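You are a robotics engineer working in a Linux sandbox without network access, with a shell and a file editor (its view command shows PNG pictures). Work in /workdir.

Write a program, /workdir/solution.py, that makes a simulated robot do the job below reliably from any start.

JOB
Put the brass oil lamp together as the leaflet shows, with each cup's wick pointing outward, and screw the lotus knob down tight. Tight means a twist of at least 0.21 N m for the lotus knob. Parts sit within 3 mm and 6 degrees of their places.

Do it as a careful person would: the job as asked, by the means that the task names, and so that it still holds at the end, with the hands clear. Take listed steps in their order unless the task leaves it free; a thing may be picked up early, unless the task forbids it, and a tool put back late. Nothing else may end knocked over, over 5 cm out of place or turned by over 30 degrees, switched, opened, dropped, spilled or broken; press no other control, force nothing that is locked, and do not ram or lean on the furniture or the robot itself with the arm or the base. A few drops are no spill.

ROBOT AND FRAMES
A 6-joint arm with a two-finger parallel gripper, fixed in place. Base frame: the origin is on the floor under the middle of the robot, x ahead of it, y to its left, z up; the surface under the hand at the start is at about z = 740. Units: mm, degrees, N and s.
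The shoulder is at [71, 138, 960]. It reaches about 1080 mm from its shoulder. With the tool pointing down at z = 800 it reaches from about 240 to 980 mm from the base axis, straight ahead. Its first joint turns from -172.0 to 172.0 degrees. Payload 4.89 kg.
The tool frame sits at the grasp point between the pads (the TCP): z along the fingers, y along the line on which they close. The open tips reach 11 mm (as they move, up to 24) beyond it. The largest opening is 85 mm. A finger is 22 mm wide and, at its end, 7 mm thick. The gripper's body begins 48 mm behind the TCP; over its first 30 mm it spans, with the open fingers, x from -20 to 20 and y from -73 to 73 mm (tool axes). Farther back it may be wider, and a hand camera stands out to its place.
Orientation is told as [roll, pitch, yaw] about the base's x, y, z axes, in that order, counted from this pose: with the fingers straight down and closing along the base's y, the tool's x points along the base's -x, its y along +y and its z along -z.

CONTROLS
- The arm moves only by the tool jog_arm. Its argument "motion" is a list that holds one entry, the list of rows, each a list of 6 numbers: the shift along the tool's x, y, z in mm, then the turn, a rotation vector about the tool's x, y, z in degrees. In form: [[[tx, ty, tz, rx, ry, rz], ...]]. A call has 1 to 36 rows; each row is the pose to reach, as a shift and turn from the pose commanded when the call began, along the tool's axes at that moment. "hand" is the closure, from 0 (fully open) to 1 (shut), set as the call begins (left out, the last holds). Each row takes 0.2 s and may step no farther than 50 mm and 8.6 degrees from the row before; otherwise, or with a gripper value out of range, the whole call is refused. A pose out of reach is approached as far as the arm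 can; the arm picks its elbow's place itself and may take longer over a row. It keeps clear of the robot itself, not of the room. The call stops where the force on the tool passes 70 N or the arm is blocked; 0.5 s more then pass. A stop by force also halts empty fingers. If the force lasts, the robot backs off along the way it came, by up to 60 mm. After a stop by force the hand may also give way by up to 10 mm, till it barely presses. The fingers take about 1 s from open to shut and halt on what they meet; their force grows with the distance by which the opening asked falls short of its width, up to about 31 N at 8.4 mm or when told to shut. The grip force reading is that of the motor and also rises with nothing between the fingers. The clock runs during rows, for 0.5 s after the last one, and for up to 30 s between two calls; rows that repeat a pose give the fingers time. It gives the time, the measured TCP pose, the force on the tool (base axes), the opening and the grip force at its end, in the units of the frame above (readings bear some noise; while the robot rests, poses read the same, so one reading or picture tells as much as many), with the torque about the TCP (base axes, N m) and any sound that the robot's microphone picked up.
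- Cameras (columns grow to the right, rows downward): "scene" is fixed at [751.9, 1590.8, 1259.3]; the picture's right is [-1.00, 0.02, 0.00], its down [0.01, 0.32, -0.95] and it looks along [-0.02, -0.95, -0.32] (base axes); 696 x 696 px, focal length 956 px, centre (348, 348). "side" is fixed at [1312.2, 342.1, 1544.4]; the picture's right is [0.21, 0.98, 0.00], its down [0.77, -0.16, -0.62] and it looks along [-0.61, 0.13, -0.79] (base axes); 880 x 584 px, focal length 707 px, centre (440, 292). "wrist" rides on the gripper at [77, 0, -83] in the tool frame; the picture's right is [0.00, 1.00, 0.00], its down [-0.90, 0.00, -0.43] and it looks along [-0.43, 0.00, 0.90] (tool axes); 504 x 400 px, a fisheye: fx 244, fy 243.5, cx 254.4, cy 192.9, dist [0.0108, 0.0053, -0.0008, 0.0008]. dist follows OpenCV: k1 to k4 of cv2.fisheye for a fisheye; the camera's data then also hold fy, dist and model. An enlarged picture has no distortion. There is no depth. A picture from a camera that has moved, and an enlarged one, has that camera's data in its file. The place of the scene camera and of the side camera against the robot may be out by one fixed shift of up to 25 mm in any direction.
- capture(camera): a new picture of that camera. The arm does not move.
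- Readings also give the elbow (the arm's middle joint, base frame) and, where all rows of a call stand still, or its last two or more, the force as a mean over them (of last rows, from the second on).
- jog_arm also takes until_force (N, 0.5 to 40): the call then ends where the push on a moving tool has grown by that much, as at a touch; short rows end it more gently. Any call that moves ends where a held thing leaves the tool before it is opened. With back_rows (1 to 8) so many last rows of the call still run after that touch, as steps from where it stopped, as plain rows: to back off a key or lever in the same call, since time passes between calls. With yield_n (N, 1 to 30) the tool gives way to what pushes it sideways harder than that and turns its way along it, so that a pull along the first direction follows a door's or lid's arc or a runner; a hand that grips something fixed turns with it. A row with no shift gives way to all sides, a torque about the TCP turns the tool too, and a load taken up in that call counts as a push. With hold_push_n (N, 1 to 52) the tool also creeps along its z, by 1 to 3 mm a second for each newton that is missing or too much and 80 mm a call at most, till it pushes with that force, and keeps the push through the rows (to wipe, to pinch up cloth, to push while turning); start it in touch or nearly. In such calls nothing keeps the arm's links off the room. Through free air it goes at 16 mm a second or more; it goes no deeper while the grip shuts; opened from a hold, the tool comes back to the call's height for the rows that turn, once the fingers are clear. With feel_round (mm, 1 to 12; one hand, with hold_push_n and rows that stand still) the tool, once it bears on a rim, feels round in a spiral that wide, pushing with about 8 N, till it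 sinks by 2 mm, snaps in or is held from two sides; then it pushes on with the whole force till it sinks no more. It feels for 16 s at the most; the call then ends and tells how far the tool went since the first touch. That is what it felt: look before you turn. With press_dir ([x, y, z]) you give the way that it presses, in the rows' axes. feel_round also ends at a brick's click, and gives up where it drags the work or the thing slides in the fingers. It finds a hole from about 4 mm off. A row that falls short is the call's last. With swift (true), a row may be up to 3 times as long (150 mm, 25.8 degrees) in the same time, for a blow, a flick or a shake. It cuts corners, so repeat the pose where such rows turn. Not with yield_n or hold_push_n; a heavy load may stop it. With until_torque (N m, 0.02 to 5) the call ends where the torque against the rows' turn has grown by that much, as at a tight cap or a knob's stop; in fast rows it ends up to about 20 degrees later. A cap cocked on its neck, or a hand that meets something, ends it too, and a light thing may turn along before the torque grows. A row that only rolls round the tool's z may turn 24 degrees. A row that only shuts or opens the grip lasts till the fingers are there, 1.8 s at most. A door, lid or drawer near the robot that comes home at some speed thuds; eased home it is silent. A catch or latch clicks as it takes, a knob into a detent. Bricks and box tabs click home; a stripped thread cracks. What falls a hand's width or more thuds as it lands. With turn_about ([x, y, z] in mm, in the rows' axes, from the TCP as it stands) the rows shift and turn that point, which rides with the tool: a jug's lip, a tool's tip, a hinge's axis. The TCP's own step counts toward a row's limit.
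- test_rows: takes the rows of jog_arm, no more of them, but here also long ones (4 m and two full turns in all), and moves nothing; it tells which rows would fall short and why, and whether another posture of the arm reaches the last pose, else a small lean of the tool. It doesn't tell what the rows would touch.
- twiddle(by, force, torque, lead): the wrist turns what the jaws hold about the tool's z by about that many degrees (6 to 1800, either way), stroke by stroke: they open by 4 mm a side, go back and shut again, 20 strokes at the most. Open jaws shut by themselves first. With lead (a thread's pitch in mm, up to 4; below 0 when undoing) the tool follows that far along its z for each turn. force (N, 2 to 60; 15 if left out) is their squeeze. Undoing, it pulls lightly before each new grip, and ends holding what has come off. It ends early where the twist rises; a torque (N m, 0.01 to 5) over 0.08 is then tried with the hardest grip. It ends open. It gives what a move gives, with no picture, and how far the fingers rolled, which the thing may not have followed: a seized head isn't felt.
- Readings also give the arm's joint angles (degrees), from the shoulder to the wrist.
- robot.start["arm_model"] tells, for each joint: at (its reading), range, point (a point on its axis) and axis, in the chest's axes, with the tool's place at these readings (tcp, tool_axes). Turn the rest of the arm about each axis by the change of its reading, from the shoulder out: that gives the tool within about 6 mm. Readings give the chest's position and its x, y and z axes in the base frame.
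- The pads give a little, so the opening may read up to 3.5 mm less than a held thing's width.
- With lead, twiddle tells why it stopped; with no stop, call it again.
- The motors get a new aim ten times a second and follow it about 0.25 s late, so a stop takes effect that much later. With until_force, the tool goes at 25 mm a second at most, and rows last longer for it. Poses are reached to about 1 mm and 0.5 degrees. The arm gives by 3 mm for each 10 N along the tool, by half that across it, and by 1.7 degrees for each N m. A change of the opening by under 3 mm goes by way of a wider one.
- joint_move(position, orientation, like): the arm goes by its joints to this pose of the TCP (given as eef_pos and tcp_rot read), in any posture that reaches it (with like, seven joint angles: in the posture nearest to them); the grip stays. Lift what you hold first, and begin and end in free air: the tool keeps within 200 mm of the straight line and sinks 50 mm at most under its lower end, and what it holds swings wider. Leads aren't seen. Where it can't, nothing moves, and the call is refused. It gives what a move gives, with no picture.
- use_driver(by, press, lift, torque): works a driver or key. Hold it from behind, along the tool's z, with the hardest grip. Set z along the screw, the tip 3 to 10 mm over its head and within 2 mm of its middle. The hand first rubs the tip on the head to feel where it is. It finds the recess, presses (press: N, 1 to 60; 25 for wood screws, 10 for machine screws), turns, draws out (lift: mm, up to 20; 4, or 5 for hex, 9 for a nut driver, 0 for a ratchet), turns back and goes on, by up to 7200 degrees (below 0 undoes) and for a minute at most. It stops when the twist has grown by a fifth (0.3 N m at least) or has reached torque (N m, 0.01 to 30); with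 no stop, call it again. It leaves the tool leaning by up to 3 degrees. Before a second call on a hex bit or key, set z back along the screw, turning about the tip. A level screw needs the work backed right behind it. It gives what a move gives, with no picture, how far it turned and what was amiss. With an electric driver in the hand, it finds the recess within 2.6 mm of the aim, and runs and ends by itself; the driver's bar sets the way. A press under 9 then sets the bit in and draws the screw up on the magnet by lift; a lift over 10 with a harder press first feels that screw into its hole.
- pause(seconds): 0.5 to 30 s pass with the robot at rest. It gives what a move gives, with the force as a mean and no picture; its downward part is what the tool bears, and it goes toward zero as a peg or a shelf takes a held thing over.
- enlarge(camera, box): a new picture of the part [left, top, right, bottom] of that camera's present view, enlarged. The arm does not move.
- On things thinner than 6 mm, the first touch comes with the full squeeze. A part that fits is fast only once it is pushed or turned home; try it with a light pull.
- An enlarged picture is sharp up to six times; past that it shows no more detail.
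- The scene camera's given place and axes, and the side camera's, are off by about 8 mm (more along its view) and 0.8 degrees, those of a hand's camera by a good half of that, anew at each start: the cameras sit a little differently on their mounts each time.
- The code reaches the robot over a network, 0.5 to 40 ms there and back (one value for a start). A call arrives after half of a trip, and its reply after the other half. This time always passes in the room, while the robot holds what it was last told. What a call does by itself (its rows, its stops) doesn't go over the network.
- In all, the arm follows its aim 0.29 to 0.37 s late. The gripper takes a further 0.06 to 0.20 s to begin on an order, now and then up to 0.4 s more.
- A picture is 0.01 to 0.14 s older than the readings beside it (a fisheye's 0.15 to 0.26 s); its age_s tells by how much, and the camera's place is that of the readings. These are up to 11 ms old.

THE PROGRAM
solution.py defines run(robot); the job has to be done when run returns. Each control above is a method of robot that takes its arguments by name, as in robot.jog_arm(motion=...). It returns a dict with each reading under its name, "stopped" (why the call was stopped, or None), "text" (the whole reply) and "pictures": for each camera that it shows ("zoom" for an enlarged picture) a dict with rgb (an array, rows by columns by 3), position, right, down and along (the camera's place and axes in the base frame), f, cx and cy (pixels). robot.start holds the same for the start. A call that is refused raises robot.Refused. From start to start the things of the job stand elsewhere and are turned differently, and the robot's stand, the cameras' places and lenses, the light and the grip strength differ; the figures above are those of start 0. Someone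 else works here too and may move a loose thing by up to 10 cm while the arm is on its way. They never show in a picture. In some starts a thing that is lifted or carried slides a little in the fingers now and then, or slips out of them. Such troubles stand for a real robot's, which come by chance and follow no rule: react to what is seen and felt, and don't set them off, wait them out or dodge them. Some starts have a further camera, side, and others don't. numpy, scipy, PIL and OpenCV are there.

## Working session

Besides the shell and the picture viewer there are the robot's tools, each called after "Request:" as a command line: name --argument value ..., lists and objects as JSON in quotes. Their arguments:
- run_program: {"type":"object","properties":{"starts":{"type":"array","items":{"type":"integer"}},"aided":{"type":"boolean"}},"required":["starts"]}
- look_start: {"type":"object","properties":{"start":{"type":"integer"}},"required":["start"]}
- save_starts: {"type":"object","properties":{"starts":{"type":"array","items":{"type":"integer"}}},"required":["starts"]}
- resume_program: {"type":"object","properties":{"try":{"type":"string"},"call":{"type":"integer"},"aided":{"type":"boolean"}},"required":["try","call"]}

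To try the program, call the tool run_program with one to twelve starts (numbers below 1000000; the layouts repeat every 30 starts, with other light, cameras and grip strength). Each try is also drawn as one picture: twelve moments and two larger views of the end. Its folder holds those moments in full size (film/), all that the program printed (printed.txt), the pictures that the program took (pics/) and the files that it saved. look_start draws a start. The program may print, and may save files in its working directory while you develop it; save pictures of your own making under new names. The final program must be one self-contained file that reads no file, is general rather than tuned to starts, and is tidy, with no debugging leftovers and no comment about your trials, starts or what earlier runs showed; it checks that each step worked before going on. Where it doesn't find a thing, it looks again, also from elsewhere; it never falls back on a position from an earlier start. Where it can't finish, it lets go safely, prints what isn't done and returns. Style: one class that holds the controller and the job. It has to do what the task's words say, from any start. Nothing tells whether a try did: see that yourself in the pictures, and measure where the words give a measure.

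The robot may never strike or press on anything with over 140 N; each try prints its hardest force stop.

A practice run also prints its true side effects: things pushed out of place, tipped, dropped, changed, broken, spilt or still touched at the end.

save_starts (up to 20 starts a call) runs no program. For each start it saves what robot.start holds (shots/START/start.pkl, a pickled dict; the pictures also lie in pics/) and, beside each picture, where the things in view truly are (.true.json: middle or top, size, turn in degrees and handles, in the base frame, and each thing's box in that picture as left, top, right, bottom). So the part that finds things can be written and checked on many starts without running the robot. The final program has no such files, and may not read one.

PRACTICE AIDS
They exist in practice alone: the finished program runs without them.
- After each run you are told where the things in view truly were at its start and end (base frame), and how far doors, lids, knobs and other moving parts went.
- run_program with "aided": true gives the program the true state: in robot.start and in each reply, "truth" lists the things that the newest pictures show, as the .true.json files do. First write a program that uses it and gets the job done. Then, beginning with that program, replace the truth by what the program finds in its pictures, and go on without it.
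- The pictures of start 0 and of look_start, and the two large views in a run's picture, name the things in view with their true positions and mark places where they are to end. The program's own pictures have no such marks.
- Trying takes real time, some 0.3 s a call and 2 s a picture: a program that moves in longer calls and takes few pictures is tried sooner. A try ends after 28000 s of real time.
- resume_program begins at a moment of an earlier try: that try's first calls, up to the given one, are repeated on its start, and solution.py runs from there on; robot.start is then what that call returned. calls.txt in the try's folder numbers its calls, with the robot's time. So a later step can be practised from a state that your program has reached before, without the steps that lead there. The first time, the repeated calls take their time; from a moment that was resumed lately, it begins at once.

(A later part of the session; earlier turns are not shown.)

View /workdir/runs/051_start140/film.png

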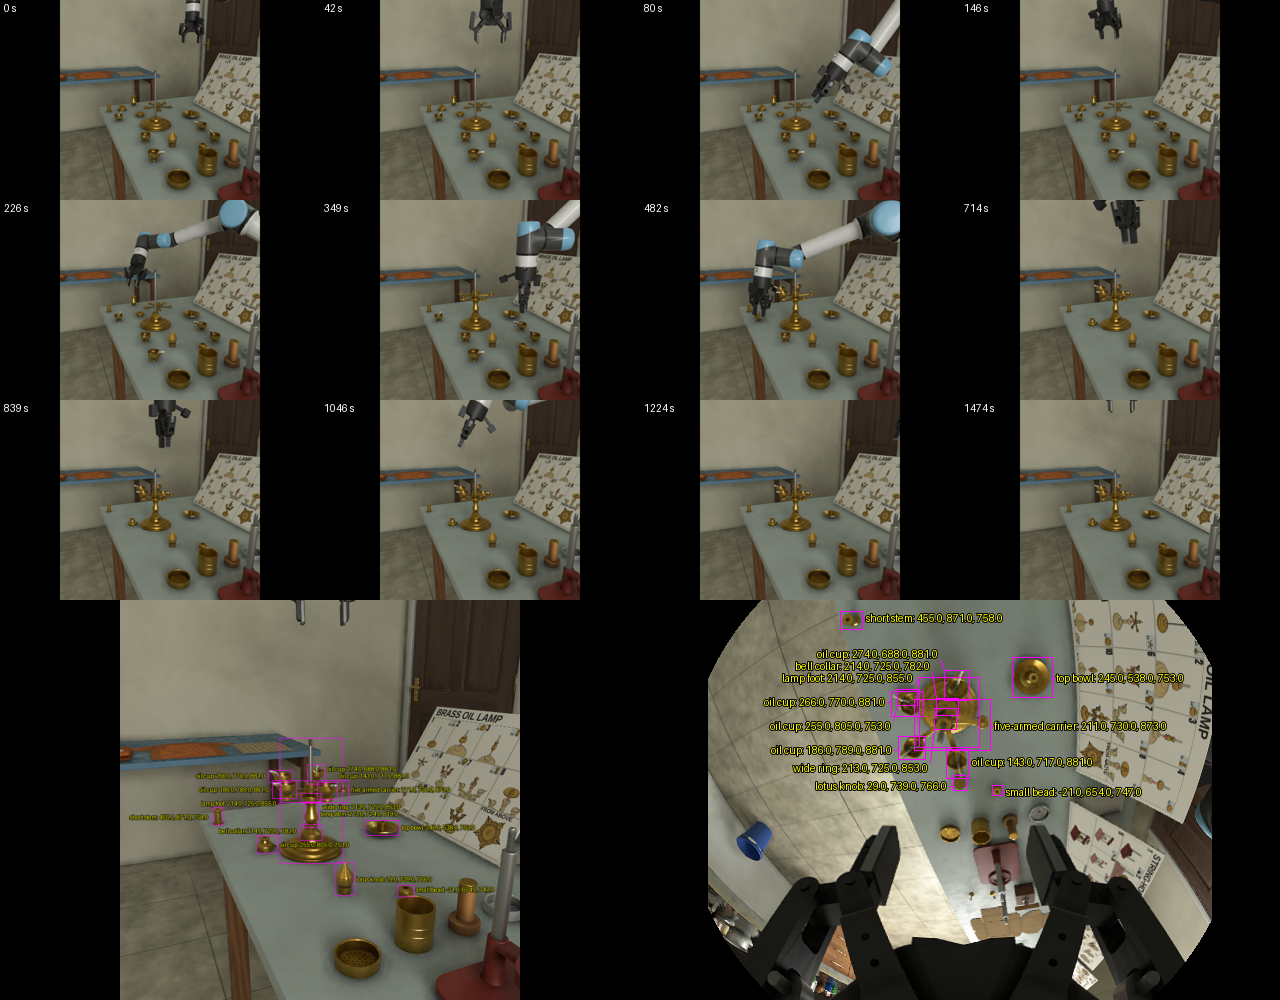

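View /workdir/runs/051_start142/film.png

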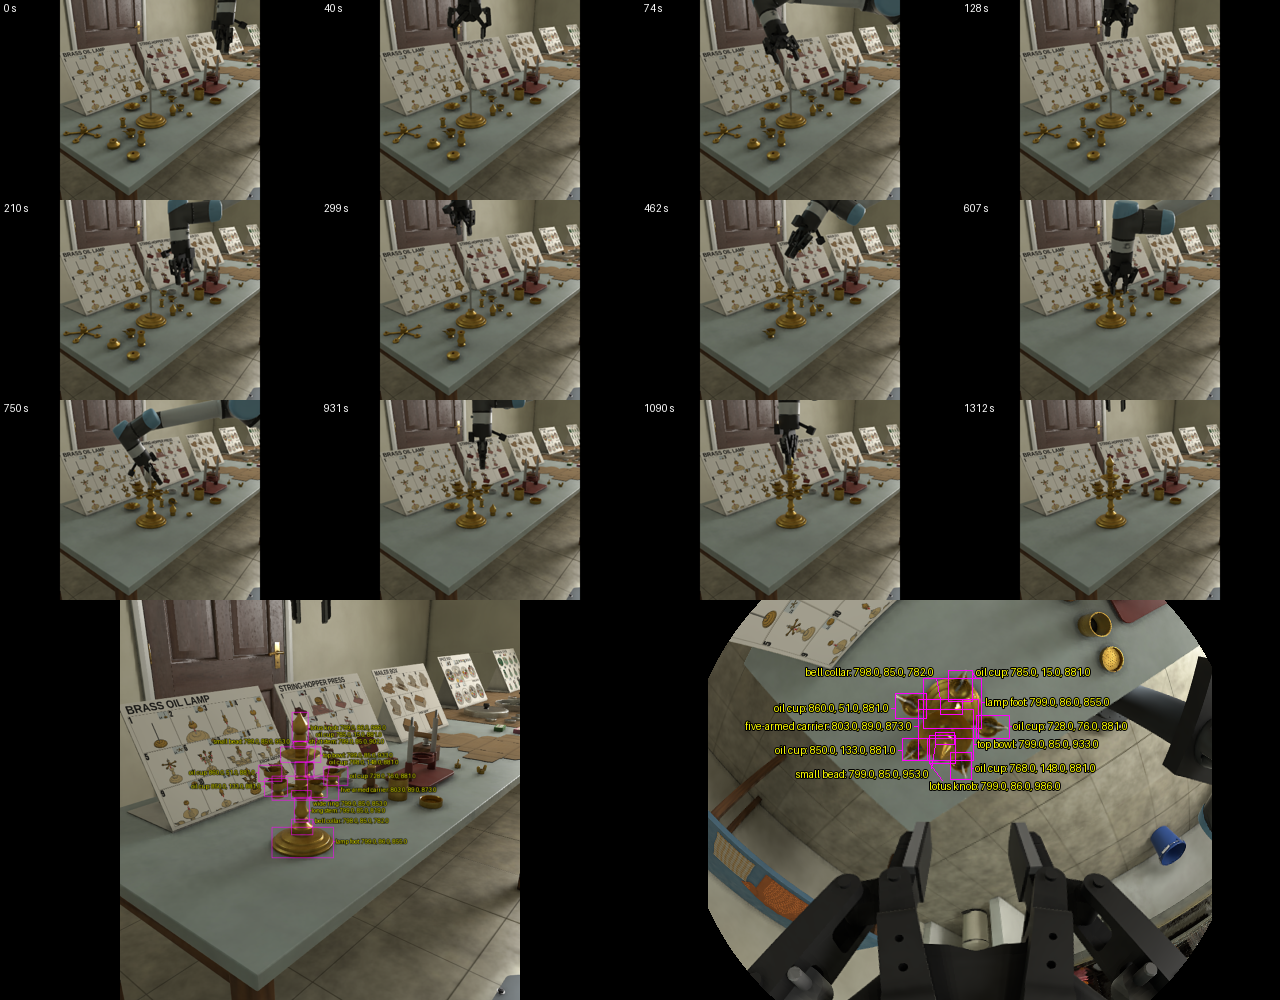

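```bash
cd /workdir
ls runs/051_start140 runs/051_start140/pics | tail -60; wc -l geo.py vis.py job.py; cat job.py
```

```text
741_wrist.json
741_wrist.png
743_wrist.json
743_wrist.png
745_wrist.json
745_wrist.png
747_wrist.json
747_wrist.png
750_zoom.json
750_zoom.png
753_zoom.json
753_zoom.png
754_zoom.json
754_zoom.png
756_zoom.json
756_zoom.png
757_zoom.json
757_zoom.png
759_zoom.json
759_zoom.png
760_zoom.json
760_zoom.png
761_zoom.json
761_zoom.png
762_zoom.json
762_zoom.png
764_zoom.json
764_zoom.png
765_zoom.json
765_zoom.png
766_zoom.json
766_zoom.png
767_zoom.json
767_zoom.png
768_zoom.json
768_zoom.png
770_zoom.json
770_zoom.png
774_zoom.json
774_zoom.png
775_zoom.json
775_zoom.png
776_zoom.json
776_zoom.png
780_zoom.json
780_zoom.png
782_zoom.json
782_zoom.png
784_zoom.json
784_zoom.png
788_zoom.json
788_zoom.png
791_zoom.json
791_zoom.png
793_zoom.json
793_zoom.png
795_zoom.json
795_zoom.png
797_zoom.json
797_zoom.png
  156 geo.py
  396 vis.py
 1014 job.py
 1566 total


# ---------------------------------------------------------------- the job

STATIONS = ((0, 150), (1, 125), (1, 55), (0, 90), (0, 30), (0, -30), (0, -90), (-1, -55), (-1, -125), (0, -150))
TILTS = (0, 6, -6, 12, -12, 20, -20, 28, -28, 36, 42, 48)
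LEANS = np.arange(-62., 47, 6)
YAWS = np.arange(0., 360, 6)
NOTHING = np.zeros((0, 3))
MAST = np.vstack([circle(55, z) for z in range(1320, 1500, 20)]) + [-165, -145, 0]  # the robot's own
ROOMY = .55  # share of the wanted room that is good enough
SETTLE = 4  # rows of rest after which the arm stands still for a picture
TORQUES = (.32, .32, .29, .26)  # for one round of strokes after another: less, should the fingers slip on the knob
PITCH = 1.25
NO_FOOT = 'the lamp foot was not found'


def thing(name, axes, place):
    """A part, or with no name something else of brass, and where its base is."""
    return Record(name=name, axes=axes, place=place, skin=(KIT[name] if name else STRANGER).skin)


def stranger_at(place):
    return thing(None, np.eye(3), place)


def points_of(things):
    return np.vstack([NOTHING, *(each.skin @ each.axes.T + each.place for each in things)])


def without(things, *some):
    return [each for each in things if each not in some]


def apart(place, things):
    """Whether a place on the table is clear of these things."""
    return cKDTree(points_of(things)).query(place + 5 * UP)[0] > 15


def hiding(views, things):
    """Copies of the views that are blank where these things are."""
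    views, points = deepcopy(views), thinned(points_of(things), 6)
    for view in views:
        blank_out(view, points)
    return views


def upright(part):
    return part.axes[2, 2] > .99


def holds(part):
    """The ways to pinch a fallen part: the hand's bearing, the height on the part, its width there and its tilt.

    The last value tells whether leaning the hand rights the part; held end to end, it can only be laid elsewhere.
    """
    kind, way = KIT[part.name], bearing(part.axes[:, 2])
    tilt = np.degrees(np.arccos(np.clip(part.axes[2, 2], -1, 1)))
    if tilt > 170:
        belly = kind.height - kind.belly if kind.mirrored else kind.belly
        return [(bearing(part.axes[:, 0]) + angle, belly, kind.girth, tilt, True)
                for angle in range(0, 360, 30) if part.name != CUP or not 30 < angle % 180 < 150]
    ways = [(way, kind.belly, kind.girth, tilt, True)]
    if 50 < tilt < 130:
        ways.append((way + 90, kind.height / 2, kind.height, tilt, False))
    return ways


class Trouble(Exception):
    """A step went wrong; the text says how."""


class LampBuilder:
    def __init__(self, robot):
        self.robot, self.state = robot, robot.start
        self.lens = view_of(robot.start['pictures']['wrist'])
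        place, axes = self.pose()
        self.mount = self.given_mount = Record(at=(self.lens.eye - place) @ axes, axes=self.lens.axes @ axes)
        self.foot = TABLE * UP
        self.rim = self.cloud = self.clutter = NOTHING
        self.leaflets, self.slid = [], []
        self.loose, self.built, self.emptied, self.held = [], [], [], None
        self.last = None  # the part that was held last, where it was then
        self.level = None  # the height from which the hand came down to a part or a seat
        self.surveyed = self.tight = False
        self.troubles = Counter()

    def doubt(self, text):
        """Stops for a fresh look at everything, unless this doubt has had one already."""
        if not self.troubles[len(self.built), text]:
            raise Trouble(text)

    # ------------------------------------------------------------ moving

    def pose(self):
        turned = Rotation.from_euler('xyz', self.state['tcp_rot'], degrees=True).as_matrix()
        return np.array(self.state['eef_pos'], float), turned @ DOWN

    def order(self, control, **arguments):
        """Runs one of the robot's controls and sees that the held part is still there."""
        self.state = control(**arguments)
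        if self.held:
            self.last = self.carried()
            if self.state['gripper_width'] < self.held.width - 2 and self.state['grasp_force'] < 3:
                self.held = None
                raise Trouble(f'the {self.last.name} slipped out of the fingers')

    def follow(self, places, axes, rest=0, start=None, **options):
        """Runs through the poses, from start or the measured pose, and rests on the last; False if it was stopped."""
        rows = np.minimum(np.arange(len(places) + rest), len(places) - 1)
        places, axes = places[rows], axes[rows]
        while len(places):
            (here, frame), start = start or self.pose(), None
            rows = np.c_[(places - here) @ frame, rotvec(frame.T @ axes)][:36]
            rows = rows[np.cumsum(np.linalg.norm(rows[:, 3:], axis=1) > 165) == 0]
            self.order(self.robot.jog_arm, motion=[rows.tolist()], **options)
            if not self.state['stopped']:
                places, axes = places[len(rows):], axes[len(rows):]
            elif self.held or 'row 1: the held thing left' not in self.state['stopped']:  # a loss may be told late
                return False
        return True

    def go(self, place, axes, rest=0, **options):
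        if not self.follow(*leg(self.pose(), (place, axes)), rest, **options):
            self.order(self.robot.pause, seconds=.5)
            raise Trouble('the arm was stopped on its way')
        if np.linalg.norm(self.pose()[0] - place) > 12:
            raise Trouble('the arm fell short')

    def sink(self, place, axes, force=4, gentle=9):
        """Goes straight down to a pose, the last millimetres slowly; False if the tool met something."""
        depth = max(self.pose()[0][2] - place[2], .5)
        heights = np.r_[depth - .5, np.arange(depth - 40, gentle, -40), np.arange(gentle, -1, -1.5)]
        places = place + heights[(heights >= 0) & (heights < depth), None] * UP
        return self.follow(places, np.array([axes] * len(places)), until_force=force)

    def rise(self, height):
        place, axes = self.pose()
        self.go(place + height * UP, axes)

    def withdraw(self):
        """Goes back up the way that the hand came down."""
        if self.level:
            self.rise(self.level - self.pose()[0][2])
        self.level = None

    def orbit(self, pose, centre, first, last, lift=0, **options):
        """Turns the hand about the plumb line through centre, from one angle to another, counted from a pose."""
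        turns = turn(np.linspace(first, last, 2 + int(abs(last - first) / 5))[:, None] * UP)
        places, axes = centre + turns @ (pose[0] - centre), turns @ pose[1]
        self.follow(places[1:] + lift * UP, axes[1:], 1, (places[0], axes[0]), **options)

    def fingers(self, width):
        self.go(*self.pose(), hand=1 - np.clip(width, 0, 85) / 85)

    def release(self):
        self.held = None
        self.fingers(self.state['gripper_width'] + 11)

    def lamp(self):
        return [Record(skin=FOOT.skin, axes=np.eye(3), place=self.foot), *self.built]

    def obstacles(self, *but, seat=None, finished=False):
        """Points on all that stands about, but for some things and for what lies right under a seat."""
        points = np.r_[self.clutter, points_of(without(self.loose + self.lamp() + self.leaflets, *but))]
        if seat:
            points = points[(span(points - seat.place) > 45) | (points[:, 2] > seat.place[2] + 2)]
        return cKDTree(np.vstack([points, MAST, ROD + self.foot, CROWN + self.foot if finished else NOTHING]))

    def room(self, obstacles, places, axes, balls, spare=8):
        """For each pose, the least share of the wanted room that is left round arm and hand; -9 if out of reach."""
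        swing, bend, roll, centres, radii = posture(places, axes)
        able = (bend > spare) & (bend < 158 - spare) & (np.maximum(np.abs(roll), np.abs(swing)) < 176 - spare)
        share = np.where(able, np.minimum(.5 + bend / 30, 2), -9)
        grip = places[able, None] + balls[:, :3] @ axes[able].swapaxes(1, 2)
        for centres, radii, wanted in ((centres[able], radii, 15), (grip, balls[:, 3], balls[:, 4])):
            height = centres[..., 2] - self.foot[2] - radii
            gaps = obstacles.query(centres, distance_upper_bound=np.max(radii + 2 * wanted))[0] - radii
            shares = np.minimum(gaps / wanted, np.where(radii < 10, height + 2, height / wanted))
            share[able] = np.minimum(share[able], shares.min(1))
        return share

    def carried(self):
        """The held part as it is in the room."""
        tcp, tool = self.pose()
        return thing(self.held.name, tool @ self.held.axes, tcp + tool @ self.held.place)

    def body(self, width=None):
        """The hand and what it holds, as balls in the tool frame."""
        balls = hand(np.clip(width or self.state['gripper_width'], 0, 85))
        if self.held:
            skin = thinned(points_of([self.held]), 8)
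            balls = np.r_[balls, np.c_[skin, np.tile([4, 5], (len(skin), 1))]]
        return balls

    def travel(self, place, axes, width=None):
        """Goes to a pose by the shortest way that leaves room, and opens the fingers to a width if one is given."""
        obstacles, balls = self.obstacles(), self.body(width) * [1, 1, 1, 1, 3]
        ends, frames = map(np.array, zip(self.pose(), (place, axes)))
        at_ends = self.room(obstacles, ends, frames, balls, 0).clip(-1)

        def margin(route, step):
            places, frames = path(route, step)
            away = np.linalg.norm(places[:, None] - ends, axis=2)
            need = np.minimum(at_ends + away / 20, at_ends.clip(0) + away / 200).min(1).clip(None, 1)
            room = self.room(obstacles, places, frames, balls, 0)
            return (room - need).min() + 2 * min(0, room.min() - min(0, *at_ends))

        route, found = find_route(self.pose(), (place, axes), margin)
        if found < -.8:
            raise Trouble('the arm has no free way')
        for pose in route[1:]:
            self.go(*pose, rest=SETTLE * (pose is route[-1]), **({'hand': 1 - width / 85} if width else {}))

    # ------------------------------------------------------------ looking

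    def aimed(self, view):
        view.eye, view.axes = view.tcp + view.tool @ self.mount.at, self.mount.axes @ view.tool.T
        return view

    def look(self, points=None, hide=(), past_hand=True):
        """A picture of the hand's camera, enlarged round the points if given; blank at the hand and what is to hide."""
        tcp, tool = self.pose()
        if points is None:
            picture = self.robot.capture(camera='wrist')['pictures']['wrist']
        else:
            self.lens.tcp, self.lens.tool = tcp, tool
            pixels, size = project(self.aimed(self.lens), points), np.array(self.lens.grey.shape[::-1])
            half = int(np.clip(np.ptp(pixels, axis=0).max() * .6 + 4, 42, size.min() / 2))
            middle = np.clip((pixels.min(0) + pixels.max(0)) / 2, half, size - half).astype(int)
            box = np.r_[middle - half, middle + half].tolist()
            picture = self.robot.enlarge(camera='wrist', box=box)['pictures']['zoom']
        view = view_of(picture)
        view.tcp, view.tool = tcp, view.axes.T @ self.given_mount.axes
        balls = self.body()[:None if past_hand else 0]
        blank_out(self.aimed(view), tcp + balls[:, :3] @ tool.T, balls[:, 3])
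        return hiding([view], hide)[0]

    def overhead(self, centre, turned, tilt=8, back=30, height=350):
        """A pose high above everything from which the camera looks down on a place."""
        way = bearing(centre - SHOULDER)
        axes = tool_axes(way + turned, tilt)
        place = np.r_[centre[:2], self.foot[2] + height] - back * heading(way + turned)
        while posture(place[None], axes[None])[1][0] < 38:
            place = place - 10 * heading(way)
        return place, axes

    def station(self, middle, side, turned, wider=0):
        """One of the poses, over a place and to both sides of it, from which the table is searched."""
        centre = SHOULDER + turn(side * (17 + 5 * wider) * UP) @ (middle - SHOULDER)
        return self.overhead(centre, turned, 8 + 7 * wider, 30 + 50 * wider)

    def inspect(self, place, hide=()):
        """Close views of what is at a place, from up to four directions that differ as much as may be."""
        axes = tool_axes(*np.array([(yaw, tilt) for yaw in YAWS[::3] for tilt in (-20, 0, 20, 36)]).T)
        places, obstacles, views = place + 15 * UP - 120 * axes[:, :, 2], self.obstacles(), []
        eyes = places + axes @ self.mount.at
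        sight = obstacles.query(np.linspace(place + 15 * UP, eyes, 30)[10:])[0].min(0)
        merit = (self.room(obstacles, places, axes, self.body()) > 1.5) * (60 + 7 * sight.clip(0, 20))
        chosen = []
        while len(chosen) < 4 and merit.max() > 40:
            chosen.append(np.argmax(merit - eyes[:, 2] / 100))
            merit = np.minimum(merit, np.linalg.norm(eyes - eyes[chosen[-1]], axis=1))
        for i in sorted(chosen, key=posture(places, axes)[2].__getitem__):
            self.travel(places[i], axes[i])
            views.append(self.look(np.r_[circle(50, 0), circle(50, 40)] + place, hide))
        return views

    def table_grid(self, centre, half, cell):
        x, y = np.mgrid[-half:half + 1:cell, -half:half + 1:cell]
        return np.dstack([centre[0] + x, centre[1] + y, np.full(x.shape, self.foot[2])])

    def spot_foot(self, views, centre, half, cell):
        """The foot's likeliest place in a square."""
        places = self.table_grid(centre, half, cell).reshape(-1, 3)
        places = places[(span(places - SHOULDER) > 250) & (span(places - SHOULDER) < 1000)]
        scores = np.concatenate([foot_scores(views, some) for some in np.array_split(places, 8)])
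        return places[scores.argmax()]

    def calibrate(self, views):
        """Finds the foot and the camera's true seat on the hand together, from views all round the foot."""
        stiffness, moved = np.array([0, 0, 60, .3, .3, .3, 20, 20, 20]), np.zeros(9)
        moved[2] = self.foot[2] - TABLE
< truncated lines 349-790 >
...n(self.carried().place - tip - aside) < .9:
                    break
            self.sink(*self.holding(tip + aside - 6 * UP, axes), gentle=15)
            if self.carried().place[2] < tip[2] - (1.3 if name == KNOB else 3):
                return
        raise Trouble(f'the {name} does not slip on')

    def put(self, seat, axes):
        """Lowers the held part onto the rod, a peg or the table, and lets go; the knob gets its first turns."""
        name = self.held.name
        self.travel(*self.holding(seat.place + (max(seat.depth, 10) + 25) * UP, axes))
        self.level = self.pose()[0][2]
        if seat.depth:
            _, place, match = self.fit_lamp([self.look(points_of(self.lamp()), self.loose)])
            if match < .2 or span(place - self.foot) > 3:
                self.doubt('the lamp is no longer where it was')
            self.enter(seat, axes)
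        if seat.depth and name == KNOB:
            self.held = None
            self.screw(720, TORQUES[0])
        else:
            if self.carried().place[2] > seat.place[2] + 12:
                self.sink(*self.holding(seat.place + 8 * UP, axes), force=12, gentle=0)
            if not self.sink(*self.holding(seat.place + (.5 if name == CUP else -.5) * UP, axes)) and name == CUP:
                self.rise(2)
            self.release()
        self.withdraw()

    def set_down(self, axes):
        """Sets the held part, leaning as these axes do, on a clear place of the table that is easy to reach."""
        part, obstacles = thing(self.held.name, axes, np.zeros(3)), self.obstacles(finished=True)
        known = np.array([self.foot, *(each.place for each in self.loose), *self.emptied])
        places = (known + np.array([.25, .5, .75, 1])[:, None, None, None] * (known[:, None] - known)).reshape(-1, 3)
        places = thinned(places * [1, 1, 0] + self.foot[2] * UP, 30)
        clear = obstacles.query(places + 10 * UP)[0] - span(points_of([part])).max()
        merit = np.minimum(clear, 50) / 40 - np.abs(span(places - SHOULDER) - 690) / 300 \
            - np.maximum(170 - span(places - self.foot), 0) / 120 - span(places - self.pose()[0]) / 500
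        turns = turn(YAWS[:, None] * UP) @ axes
        offsets, tools = self.holding(np.zeros(3), turns)
        balls = hand(self.held.width)
        underside = offsets[0, 2] + balls[:, :3] @ tools[0, 2] - balls[:, 3]
        lowest = min(points_of([part])[:, 2].min(), underside.min() - 1)
        lead = int(round(bearing(axes[:, 0 if upright(part) else 2]) / 6)) + 30
        balls, best = hand(min(self.held.width + 11, 85)), (-np.inf,)
        for tried, i in enumerate(np.argsort(-merit)):
            base = places[i] - lowest * UP
            room = np.min([self.room(obstacles, base + offsets + z * UP, tools, balls) for z in range(0, 37, 12)], 0)
            again = self.grip_room(obstacles, KIT[part.name], places[i], 42 * (axes[2, 2] < .8), 45).clip(0)
            score = 3 * room.clip(None, 1) + np.roll(again, -lead) + again.mean() + merit[i] - np.abs(wrap(YAWS)) / 2000
            best = max(best, (score.max(), i, score.argmax(), room[score.argmax()]))
            if tried >= 15 and best[3] > ROOMY:
                break
        part.place, part.axes = places[best[1]] - lowest * UP, turns[best[2]]
        stood = upright(self.carried())
        self.put(Record(place=part.place, depth=0), part.axes)
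        if stood:
            self.loose.append(part)
        else:
            self.loose.append(stranger_at(points_of([part]).mean(0) * [1, 1, 0] + self.foot[2] * UP))
            self.examine(self.loose[-1])

    def screw(self, angle, torque):
        """Turns the gripped knob by up to this angle and lets go of it; True if it got tight."""
        pose = self.pose()
        if pose[1][2, 2] < -.995:
            self.order(self.robot.twiddle, by=angle, force=30, torque=torque, lead=PITCH)
            return 'torque asked for' in str(self.state['stopped'])
        start, press = wrap(bearing(self.foot - SHOULDER) + 135 - bearing(pose[1][:, 1])), 2.5
        self.orbit(pose, self.foot, 0, start)
        for _ in range(angle // 90):  # a leaning hand swings round the rod, pressing so that the foot doesn't slide
            self.fingers(0)
            self.orbit(pose, self.foot, start, start - 90, -press, until_torque=torque)
            stopped = self.state['stopped']
            self.release()
            if stopped:
                return 'torque grew' in stopped
            self.orbit(pose, self.foot, start - 90, start, press)
        return False

    # ------------------------------------------------------------ making room

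    def move_aside(self, way):
        self.take(way)
        self.set_down(way.part.axes if upright(way.part) else way.end)

    def leaflet_goals(self, leaflet, way):
        """Poses on the table, the nearest first, in which a leaflet is well clear of the robot on a way."""
        ends = [(way.part.place, np.eye(3), way.lift)]
        if way.seat:
            ends.append((way.seat.place, way.end @ way.part.axes.T, way.seat.depth + 25))
        poses = [(place + turned @ way.offset + height * UP, turned @ way.axes)
                 for place, turned, lift in ends for height in np.linspace(0, lift, 3)]
        tcps, tools = map(np.array, zip(*poses))
        balls, (*_, centres, radii) = hand(way.opening)[::3], posture(tcps, tools)
        centres = np.concatenate([centres, tcps[:, None] + balls[:, :3] @ tools.swapaxes(1, 2)], 1)
        moves = np.array(list(product(range(-150, 151, 30), range(-300, 301, 30), range(-60, 61, 15))))
        moves = moves[np.argsort(np.linalg.norm(moves * [1.5, 1, 5], axis=1))]
        frames, places = turn(moves[:, 2:] * UP) @ leaflet.axes, leaflet.place + moves * [1, 1, 0] @ leaflet.axes.T
        steady, board = self.inland(places + 64 * frames[:, :, 0]) > 50, cKDTree(BOARD)
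        for axes, place in zip(frames[steady], places[steady]):
            gaps = board.query((centres - place) @ axes, distance_upper_bound=120)[0] - np.r_[radii, balls[:, 3]]
            if gaps.min() > 25 and board.query((SHOULDER - place) @ axes)[0] > 230:
                yield axes, place

    def shift_leaflet(self, leaflet, way):
        """Slides a leaflet out of a way if there is a free place for it; True if so."""
        obstacles = self.obstacles(leaflet, finished=True)
        about = thinned(obstacles.data * [1, 1, 0], 12)
        for axes, place in self.leaflet_goals(leaflet, way):
            frames, places = glide(leaflet, axes, place)
            gaps = off_sole((about - places[:, None]) @ frames)
            for pinch in PINCHES if (gaps > np.minimum(gaps[0] - 2, 20)).all() else ():
                if self.room(obstacles, places + frames @ pinch.at, frames @ pinch.axes, hand(70)).min() > 1:
                    self.slid.append((leaflet, pinch, leaflet.axes, leaflet.place))
                    self.slide(leaflet, pinch, axes, place)
                    return True
        return False

    def slide(self, leaflet, pinch, axes, place):
        """Pinches a leaflet by its top edge and slides it over the table to a pose."""
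        way = Record(part=leaflet, offset=leaflet.axes @ pinch.at, axes=leaflet.axes @ pinch.axes,
                     lift=70, width=6.5, opening=70)
        self.approach(way)
        self.grip(way)
        frames, places = glide(leaflet, axes, place)
        arrived = self.follow(places + frames @ pinch.at, frames @ pinch.axes, 2, until_force=8)
        tcp, tool = self.pose()
        leaflet.axes = turn(bearing(tool @ pinch.axes[0]) * UP)
        leaflet.place = (tcp - leaflet.axes @ pinch.at) * [1, 1, 0] + place[2] * UP
        self.fingers(way.opening)
        self.withdraw()
        if not arrived:
            raise Trouble('the leaflet does not slide')

    def put_leaflets_back(self):
        while self.slid:
            self.slide(*self.slid[-1])
            self.slid.pop()

    def make_room(self, planner, way):
        """Moves a leaflet, a neighbour or the part itself to a better place if that gives more room; False if not."""
        for leaflet in self.leaflets:
            if (wish := planner(leaflet)).room > max(way.room + .2, 0) and self.shift_leaflet(leaflet, wish):
                return True
        alike = self.standing(way.part.name) if way.seat else []
        near = [part for part in without(self.standing(), way.part, *alike) if span(part.place - way.part.place) < 170]
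        for i, part in enumerate(alike + near):
            after = way.seat_room if i < len(alike) else planner(part).room
            if after > way.room + .2 and (detour := self.plan([part])).room > max(way.room + .2, -.5):
                self.move_aside(detour)
                return True
        return False

    def roomy_way(self, planner):
        """The planner's way, once up to three things that take its room are moved; planner(thing) omits a thing."""
        way = planner()
        for _ in range(3):
            if way.room > ROOMY or not self.make_room(planner, way):
                break
            way = planner()
        return way

    def stand_up_fallen(self):
        for _ in range(4):
            fallen = without(self.parts(), *self.standing())
            if not fallen:
                return
            easiest = max(fallen, key=lambda part: self.plan_righting(part).score)
            if (way := self.roomy_way(partial(self.plan_righting, easiest))).room < 0:
                return
            self.move_aside(way)

    def clear_surroundings(self):
        """Moves the parts that the lamp's arms and cups would keep the hand from."""
        for part in [part for part in self.standing() if ORDER.index(part.name) > ORDER.index(CARRIER)]:
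            if part in self.loose and (later := self.plan([part], *self.leaflets, finished=True).room) < ROOMY:
                if self.plan([part], *self.leaflets).room > max(later + .2, 0):
                    if (way := self.roomy_way(partial(self.plan, [part]))).room > 0:
                        self.move_aside(way)

    # ------------------------------------------------------------ the steps

    def add(self, name):
        """Builds in one part and checks that it is there."""
        seat, tilts = self.next_seat(name), self.knob_tilts() if name == KNOB else TILTS
        if not self.standing(name):
            raise Trouble(f'the {name} was not found' if name in self.missing() else f'the {name} has fallen over')
        way = self.roomy_way(lambda *gone: self.plan(self.standing(name), *gone, seat=seat, tilts=tilts))
        if way.room < -.5:
            raise Trouble(f'there is no room to take the {name}')
        count = len(self.built)
        self.take(way)
        self.put(seat, way.end)
        if name != CUP:
            self.check_rod()
        if name in (CARRIER, CUP):
            self.check_pegs()
        if len(self.built) <= count:
            raise Trouble(f'the {name} is not on the lamp')

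    def set_wicks(self, limits):
        """Measures where the wicks point and twists the cups that are off by more than the round's limit."""
        for limit in limits:
            self.check_pegs()
            if CUP in self.wanted():
                raise Trouble('a cup has come off')
            errors = []
            for cup in self.cups():
                cup.axes, place, _ = fit_part([self.look(points_of([cup]))], CUP, cup.axes, cup.place)
                errors.append(wrap(bearing(place - self.foot) - bearing(cup.axes[:, 0])))
            if np.abs(errors).max() <= limit:
                return
            for cup, error in zip(self.cups(), errors):
                if abs(error) > limit and (way := self.plan([cup])).room > 0:
                    self.approach(way)
                    self.grip(way)
                    self.orbit(self.pose(), cup.place, 0, error)
                    self.release()
                    self.withdraw()
        raise Trouble('a wick does not point outward')

    def tighten(self):
        """Screws the knob tight and checks that it has come down on the bead."""
        knob, seat = next(part for part in self.built if part.name == KNOB), self.rod_seat(KNOB)
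        knob.place = seat.place + 4 * UP
        way = self.plan([knob], tilts=self.knob_tilts())
        if way.room < -.5:
            raise Trouble('the lotus knob is out of reach')
        self.approach(way)
        self.grip(way)
        twisted = any(self.screw(1080, torque) for torque in TORQUES)
        self.withdraw()
        if not twisted:
            raise Trouble('the lotus knob does not get tight')
        views = self.inspect(seat.place)
        _, place, match = fit(views, KIT[KNOB].shape, np.eye(3), knob.place, ANY_WAY[:3], (8, 4, 2, 1.5))
        if match < .2:
            self.doubt('the lotus knob is hard to see')
        elif place[2] > seat.place[2] + 3:
            raise Trouble('the lotus knob is not down on the bead')
        self.tight = True

    def retreat(self):
        self.travel(*self.overhead(self.foot, 90, height=450))

    def assemble(self):
        while wanted := self.wanted():
            self.stand_up_fallen()
            if wanted[0] in (COLLAR, CARRIER):
                self.clear_surroundings()
            if wanted[0] == SHORT_STEM:
                self.set_wicks((2.5, 3, 3.5, 4.5, 5))
            self.add(wanted[0])
        if not self.tight:
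            self.tighten()
        self.put_leaflets_back()
        self.set_wicks((4, 4.5, 5, 5))
        self.retreat()

    def back_off(self):
        """Lifts the hand clear and puts down what it still holds."""
        self.order(self.robot.pause, seconds=2)
        if not self.held and self.state['grasp_force'] > 5 or self.state['gripper_width'] < 15:
            self.fingers(max(self.state['gripper_width'] + 11, 32))
        self.withdraw()
        if self.held:
            self.set_down(self.carried().axes)

    def build(self):
        """Does the job; after any trouble it takes stock anew and goes on from what it finds."""
        repeats = 0
        while repeats < 4 and self.troubles.total() < 20:
            try:
                if self.troubles:
                    self.back_off()
                if not self.surveyed:
                    self.survey()
                self.take_stock(wider=max(repeats - 1, 0))
                self.assemble()
                return print('The lamp is built and its knob is tight.')
            except Exception as trouble:  # a refused call or a picture that yields nothing is a trouble too
                print(f'Trouble: {trouble}.')
                self.troubles[len(self.built), str(trouble)] += 1
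                repeats = self.troubles[len(self.built), str(trouble)]
        with suppress(Trouble, self.robot.Refused):
            self.back_off()
            self.put_leaflets_back()
            if self.surveyed:
                self.retreat()
        print('Not done:', ', '.join(self.wanted() + ['tightening the knob'] * (not self.tight)) or 'setting the wicks')
```

```bash
cd /workdir && sed -n 284,520p job.py
```

```text
        for reach in (12, 6, 3, 1.5, 1):
            matrix, offsets, errors = [], [], []
            for view in map(self.aimed, views):
                rim = outline(view, FOOT.shape, np.eye(3), self.foot)
                points, way, offset, error = measure(view, rim, np.eye(3), self.foot, reach)
                matrix.append(np.c_[way, -way @ view.tool, -np.radians(np.cross(points - view.eye, way)) @ view.tool])
                offsets.append(offset)
                errors.append(error)
            step = solve(*map(np.concatenate, (matrix, offsets, errors)), reach / 3, stiffness + .01, -moved)
            moved += step
            self.foot = self.foot + step[:3]
            self.mount = Record(at=self.mount.at + step[3:6], axes=self.mount.axes @ turn(step[6:]).T)
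        return fit(list(map(self.aimed, views)), FOOT.shape, np.eye(3), self.foot, reaches=(1.5,))[2]

    def wide_views(self):
        """Views of the whole table: the fixed camera's or, once the foot was missed, the hand's from all round."""
        missed, views = self.troubles[0, NO_FOOT], []
        if not missed:
            return [view_of(self.robot.capture(camera='scene')['pictures']['scene'])]
        ahead = SHOULDER + 550 * heading(bearing(self.robot.start['eef_pos'] - SHOULDER))
        for side, turned in STATIONS:
            self.go(*self.station(ahead, side, turned, missed - 1), SETTLE)
            views.append(self.look())
        return views

    def survey(self):
        """Finds the foot, calibrates the camera on it, and maps all that stands in the way."""
        self.rise(max(self.foot[2] + 350 - self.pose()[0][2], 0))
        self.foot = self.spot_foot(self.wide_views(), SHOULDER, 1000, 10)
        pairs, zooms = [], []
        for side, turned in STATIONS:
            place, axes = self.station(self.foot, side, turned)
            self.go(place, axes, SETTLE)
            first = self.look()
            if not side:
                self.foot = self.spot_foot([first], self.foot, 30 if pairs else 200, 5)
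                zooms.append(self.look(circle(80, 0) + self.foot))
            self.go(place - 45 * axes[:, 1] - 15 * UP, axes, SETTLE)
            pairs.append((first, self.look()))
        if self.calibrate(zooms) < .5:
            self.mount, self.foot = self.given_mount, TABLE * UP
            raise Trouble(NO_FOOT)
        self.map_obstacles(pairs)
        for height, tilt, back in ((ROD_TOP + 30, 36, 15), (115, 36, 80), (105, 0, 100)):
            for place, axes in self.views_round(height, tilt, back):
                self.travel(place, axes)
                zooms.append(self.look(circle(66, 0) + self.foot))
                _, found, match = fit(zooms[-1:], FOOT.shape, np.eye(3), self.foot, ANY_WAY[:3])
                if match < .3 or span(found - self.foot) > 8:
                    self.doubt('the lamp foot is no longer where it was')
        self.calibrate(zooms)
        self.map_obstacles(pairs)
        self.surveyed = True

    def views_round(self, height, tilt, back):
        """Up to three roomy poses that face the foot from different sides."""
        yaws = bearing(self.foot - SHOULDER) + np.arange(-150., 151, 10)
        places, axes = self.foot + height * UP - back * heading(yaws), tool_axes(yaws, tilt)
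        roomy = np.flatnonzero(self.room(self.obstacles(), places, axes, self.body()) > 1.5)
        if not len(roomy):
            return []
        chosen = np.unique(roomy[np.abs(roomy[:, None] - np.linspace(3, 27, 3 if tilt else 2)).argmin(0)])
        here = posture(*(np.array([x]) for x in self.pose()))[2][0]
        return [(places[i], axes[i]) for i in (chosen if here > 0 else chosen[::-1])]

    def map_obstacles(self, pairs):
        """Finds the table's rim, the leaflets and the clutter from pairs of views."""
        clouds, table = [stereo(*map(self.aimed, pair)) for pair in pairs], self.foot[2]
        clouds = [cloud[(span(cloud - self.foot) < 800) & (span(cloud - SHOULDER) > 190)] for cloud in clouds]
        self.leaflets, self.cloud = [], agreed(clouds, table + 15, np.inf)
        while leaflet := find_leaflet(self.cloud, self.foot):
            self.leaflets.append(leaflet)
            points = (self.cloud - leaflet.place) @ leaflet.axes
            self.cloud = self.cloud[(cKDTree(BOARD).query(points)[0] > 25) & (off_sole(points) > 0)]
        on_table = np.r_[agreed(clouds, table - 12, table + 12), points_of(self.lamp() + self.leaflets)]
        self.rim = ConvexHull(on_table[:, :2]).equations
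        self.set_clutter()

    def inland(self, points):
        """How far points lie inside the table's rim."""
        return -(points[:, :2] @ self.rim[:, :2].T + self.rim[:, 2]).max(1)

    def set_clutter(self):
        """Takes the points that belong to no named thing, low specks apart, as solid down to the table.

        Bare steel hardly shows in the pictures, so what stands high, well apart from the kit, counts as higher still.
        """
        table, kit = self.foot[2], points_of(self.lamp() + self.named())
        self.cloud = self.cloud[cKDTree(np.r_[kit, ROD + self.foot]).query(self.cloud)[0] > 22]
        solid = np.r_[self.cloud[self.cloud[:, 2] > table + 45], crowded(self.cloud, 30, 40)]
        away = (span(self.cloud - self.foot) > 260) & (span(self.cloud - SHOULDER) > 300)
        high = crowded(self.cloud[away & (self.cloud[:, 2] > table + 35)], 30, 25)
        kit = np.array([self.foot, *(part.place for part in self.standing())])
        high = thinned(high[cKDTree(kit[:, :2]).query(high[:, :2])[0] > 130] * [1, 1, 0] + (table + 230) * UP, 8)
        solid = np.vstack([np.r_[solid, high] - drop * UP for drop in range(0, 300, 8)])
        self.clutter = thinned(solid[solid[:, 2] > table + 5], 6)

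    # ------------------------------------------------------------ reading the lamp

    def wanted(self):
        """The names of the parts that are still to be built in, in their order."""
        names = list(ORDER)
        for part in self.built:
            names.remove(part.name)
        return names

    def cups(self):
        return [part for part in self.built if part.name == CUP]

    def rod_seat(self, name):
        height = FOOT.height + sum(KIT[other].height for other in ORDER[:ORDER.index(name)] if other != CUP)
        return Record(place=self.foot + height * UP, depth=ROD_TOP - height, folds=5,
                      yaw=bearing(self.foot - SHOULDER) + 36 if name == CARRIER else None)

    def peg_seats(self):
        carrier = self.built[ORDER.index(CARRIER)]
        return [Record(place=carrier.place + PEG_REACH * heading(yaw) + PEG_SEAT * UP, depth=PEG_TOP - PEG_SEAT,
                       folds=1, yaw=yaw) for yaw in bearing(carrier.axes[:, 0]) + np.arange(0, 360, 72)]

    def next_seat(self, name):
        """Where a part goes; for a cup, the farthest free peg."""
        if name != CUP:
            return self.rod_seat(name)
        free = [seat for seat in self.peg_seats() if all(span(seat.place - cup.place) > 30 for cup in self.cups())]
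        return max(free, key=lambda seat: span(seat.place - SHOULDER))

    def fit_lamp(self, views, free=SHIFT, reaches=(6, 3, 1.5)):
        """Fits the lamp as far as it is built: (turn, place, match)."""
        shape = FOOT.shape + [piece @ part.axes.T + part.place - self.foot
                              for part in self.built for piece in KIT[part.name].shape]
        return fit(views, shape, np.eye(3), self.foot, free, reaches, 300)

    def move_lamp(self, axes, place):
        for part in self.built:
            part.axes, part.place = axes @ part.axes, place + axes @ (part.place - self.foot)
        self.foot = place

    def track_foot(self, views, reaches=(6, 3, 1.5)):
        """Follows the foot by a few millimetres; False if it isn't there."""
        _, place, match = fit(views, FOOT.shape, np.eye(3), self.foot, SHIFT, reaches)
        if match > .2:
            self.move_lamp(np.eye(3), place)
        return match > .2

    def check_rod(self):
        """Looks whether the next part, if it was let go over the rod, is on it: then brass hides the steel there."""
        name = self.last.name
        if self.wanted()[:1] != [name] or name == CUP or span(self.last.place - self.foot) > 25:
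            return
        self.travel(*self.overhead(self.foot, (60, -60, 0, 110, -110)[self.troubles.total() % 5]))
        view = self.look(np.r_[circle(70, 0), circle(10, ROD_TOP)] + self.foot)
        if not self.track_foot([view]):
            self.doubt('the lamp is no longer where it was')
        seat = self.rod_seat(name)
        line = seat.place + 3.5 * heading(bearing(view.eye - seat.place)) \
            + np.linspace(.45, .85, 9)[:, None] * min(KIT[name].height, seat.depth) * UP
        rod, foot = (np.nanmedian(sample(view.tint, project(view, p))) for p in (line, circle(50, 14) + self.foot))
        if rod > np.interp(seat.depth, (50, 110, 200), (.7, .82, .93)) * foot:  # low down, the steel mirrors the foot
            self.built.append(thing(name, np.eye(3), seat.place))

    def check_pegs(self):
        """Looks from plumb above how the carrier is turned and which pegs bear cups."""
        if CARRIER in self.wanted():
            return
        self.travel(*self.overhead(self.foot, 150, tilt=-6, back=-68, height=310))
        view = self.look(circle(92, 150) + self.foot)
        if BOWL in self.wanted():
            self.track_foot([view])
        self.built, carrier = without(self.built, *self.cups()), self.built[ORDER.index(CARRIER)]
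        carrier.axes = best_turn([view], carrier.axes, carrier.place, np.arange(-36., 36), SPOKES, SPOKE_GAPS)
        for seat in self.peg_seats():
            axes, place, match = fit([view], KIT[CUP].shape[:-1], turn(seat.yaw * UP), seat.place)
            if match > .2 and brassiness([view], place + circle(15, 24)).mean() > .6:
                self.built.append(thing(CUP, axes, seat.place))
        axes, place, match = self.fit_lamp([view], SHIFT_AND_TURN)
        self.move_lamp(axes, self.foot)
        if match < .3 or span(place - self.foot) > 3:
            self.doubt('the lamp is no longer where it was')

    # ------------------------------------------------------------ taking stock

    def take_stock(self, wider):
        """Finds the lamp as it stands, and the brass things round it, and names them from enlarged views."""
        stations, above, zooms = [self.station(self.foot, *station, wider) for station in STATIONS], [], []
        for pose in stations:
            self.travel(*pose)
            above.append(self.look())
        if not self.track_foot(above):
            self.move_lamp(np.eye(3), self.spot_foot(above, self.foot, 130, 5))
            if not self.track_foot(above, (12, 6, 3, 1.5)):
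                raise Trouble(NO_FOOT)
        if self.last:
            self.check_rod()
            self.check_pegs()
        above = hiding(above, self.lamp() + [Record(skin=PRINT, axes=x.axes, place=x.place) for x in self.leaflets])
        places = self.brass_spots(above)
        for i in (8, 7, 2, 1, 0, 3, 5, 9, 6, 4):
            fresh = []
            for place in places:
                if shows(above[i], place) and sum(shows(view, place) for view in zooms) < 3 \
                        and not any(shows(view, place) for view in fresh) and span(place - above[i].eye) < 430:
                    if not fresh:
                        self.travel(*stations[i])
                    fresh.append(self.look(circle(80, 10) + place, self.lamp()))
            zooms += fresh
        before, self.loose = self.loose, self.name_parts(places, zooms)
        self.find_strangers(above)
        self.set_clutter()
        self.examine_changes(before, above)

    def brass_spots(self, views):
        """The places on the table round the lamp where something of brass stands."""
        grid = self.table_grid(self.foot, 550, 3)
        brass = cv2.morphologyEx(brassiness(views, grid + 10 * UP), cv2.MORPH_CLOSE, np.ones((5, 5)))
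        solid = cv2.GaussianBlur(brass, (0, 0), 1) > .7
        depth = cv2.GaussianBlur(distance_transform_edt(solid) * 3, (0, 0), 1.2)
        peaks = (depth == maximum_filter(depth, 9)) & (depth > 2) & (span(grid - self.foot) > 70)
        return list(grid[peaks][np.argsort(-depth[peaks])])

    def name_parts(self, places, zooms):
        """The parts that stand at these places, named so that they best make up what is still to be built in."""
        wanted, fits, parts = Counter(self.wanted() + 3 * [DIE, BARREL]), [], []
        for place in places:
            views = [view for view in zooms if shows(view, place)]
            for name in wanted if views else ():
                guess = place if name == CARRIER else best_shift(views, KIT[name].skin, place)[0]
                axes, base, match = fit_part(views, name, np.eye(3), guess, reaches=(9, 4, 2, 1.5))
                if match > .42:
                    fits.append((match - .25 / len(views) - span(base - self.foot) / 2000, name, axes, base))
        for _, name, axes, place in sorted(fits, key=lambda found: -found[0]):
            if wanted[name] > 0 and apart(place, parts):
                parts.append(thing(name, axes, place))
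                wanted[name] -= 1
        return parts

    def named(self):
        return [each for each in self.loose if each.name]
```

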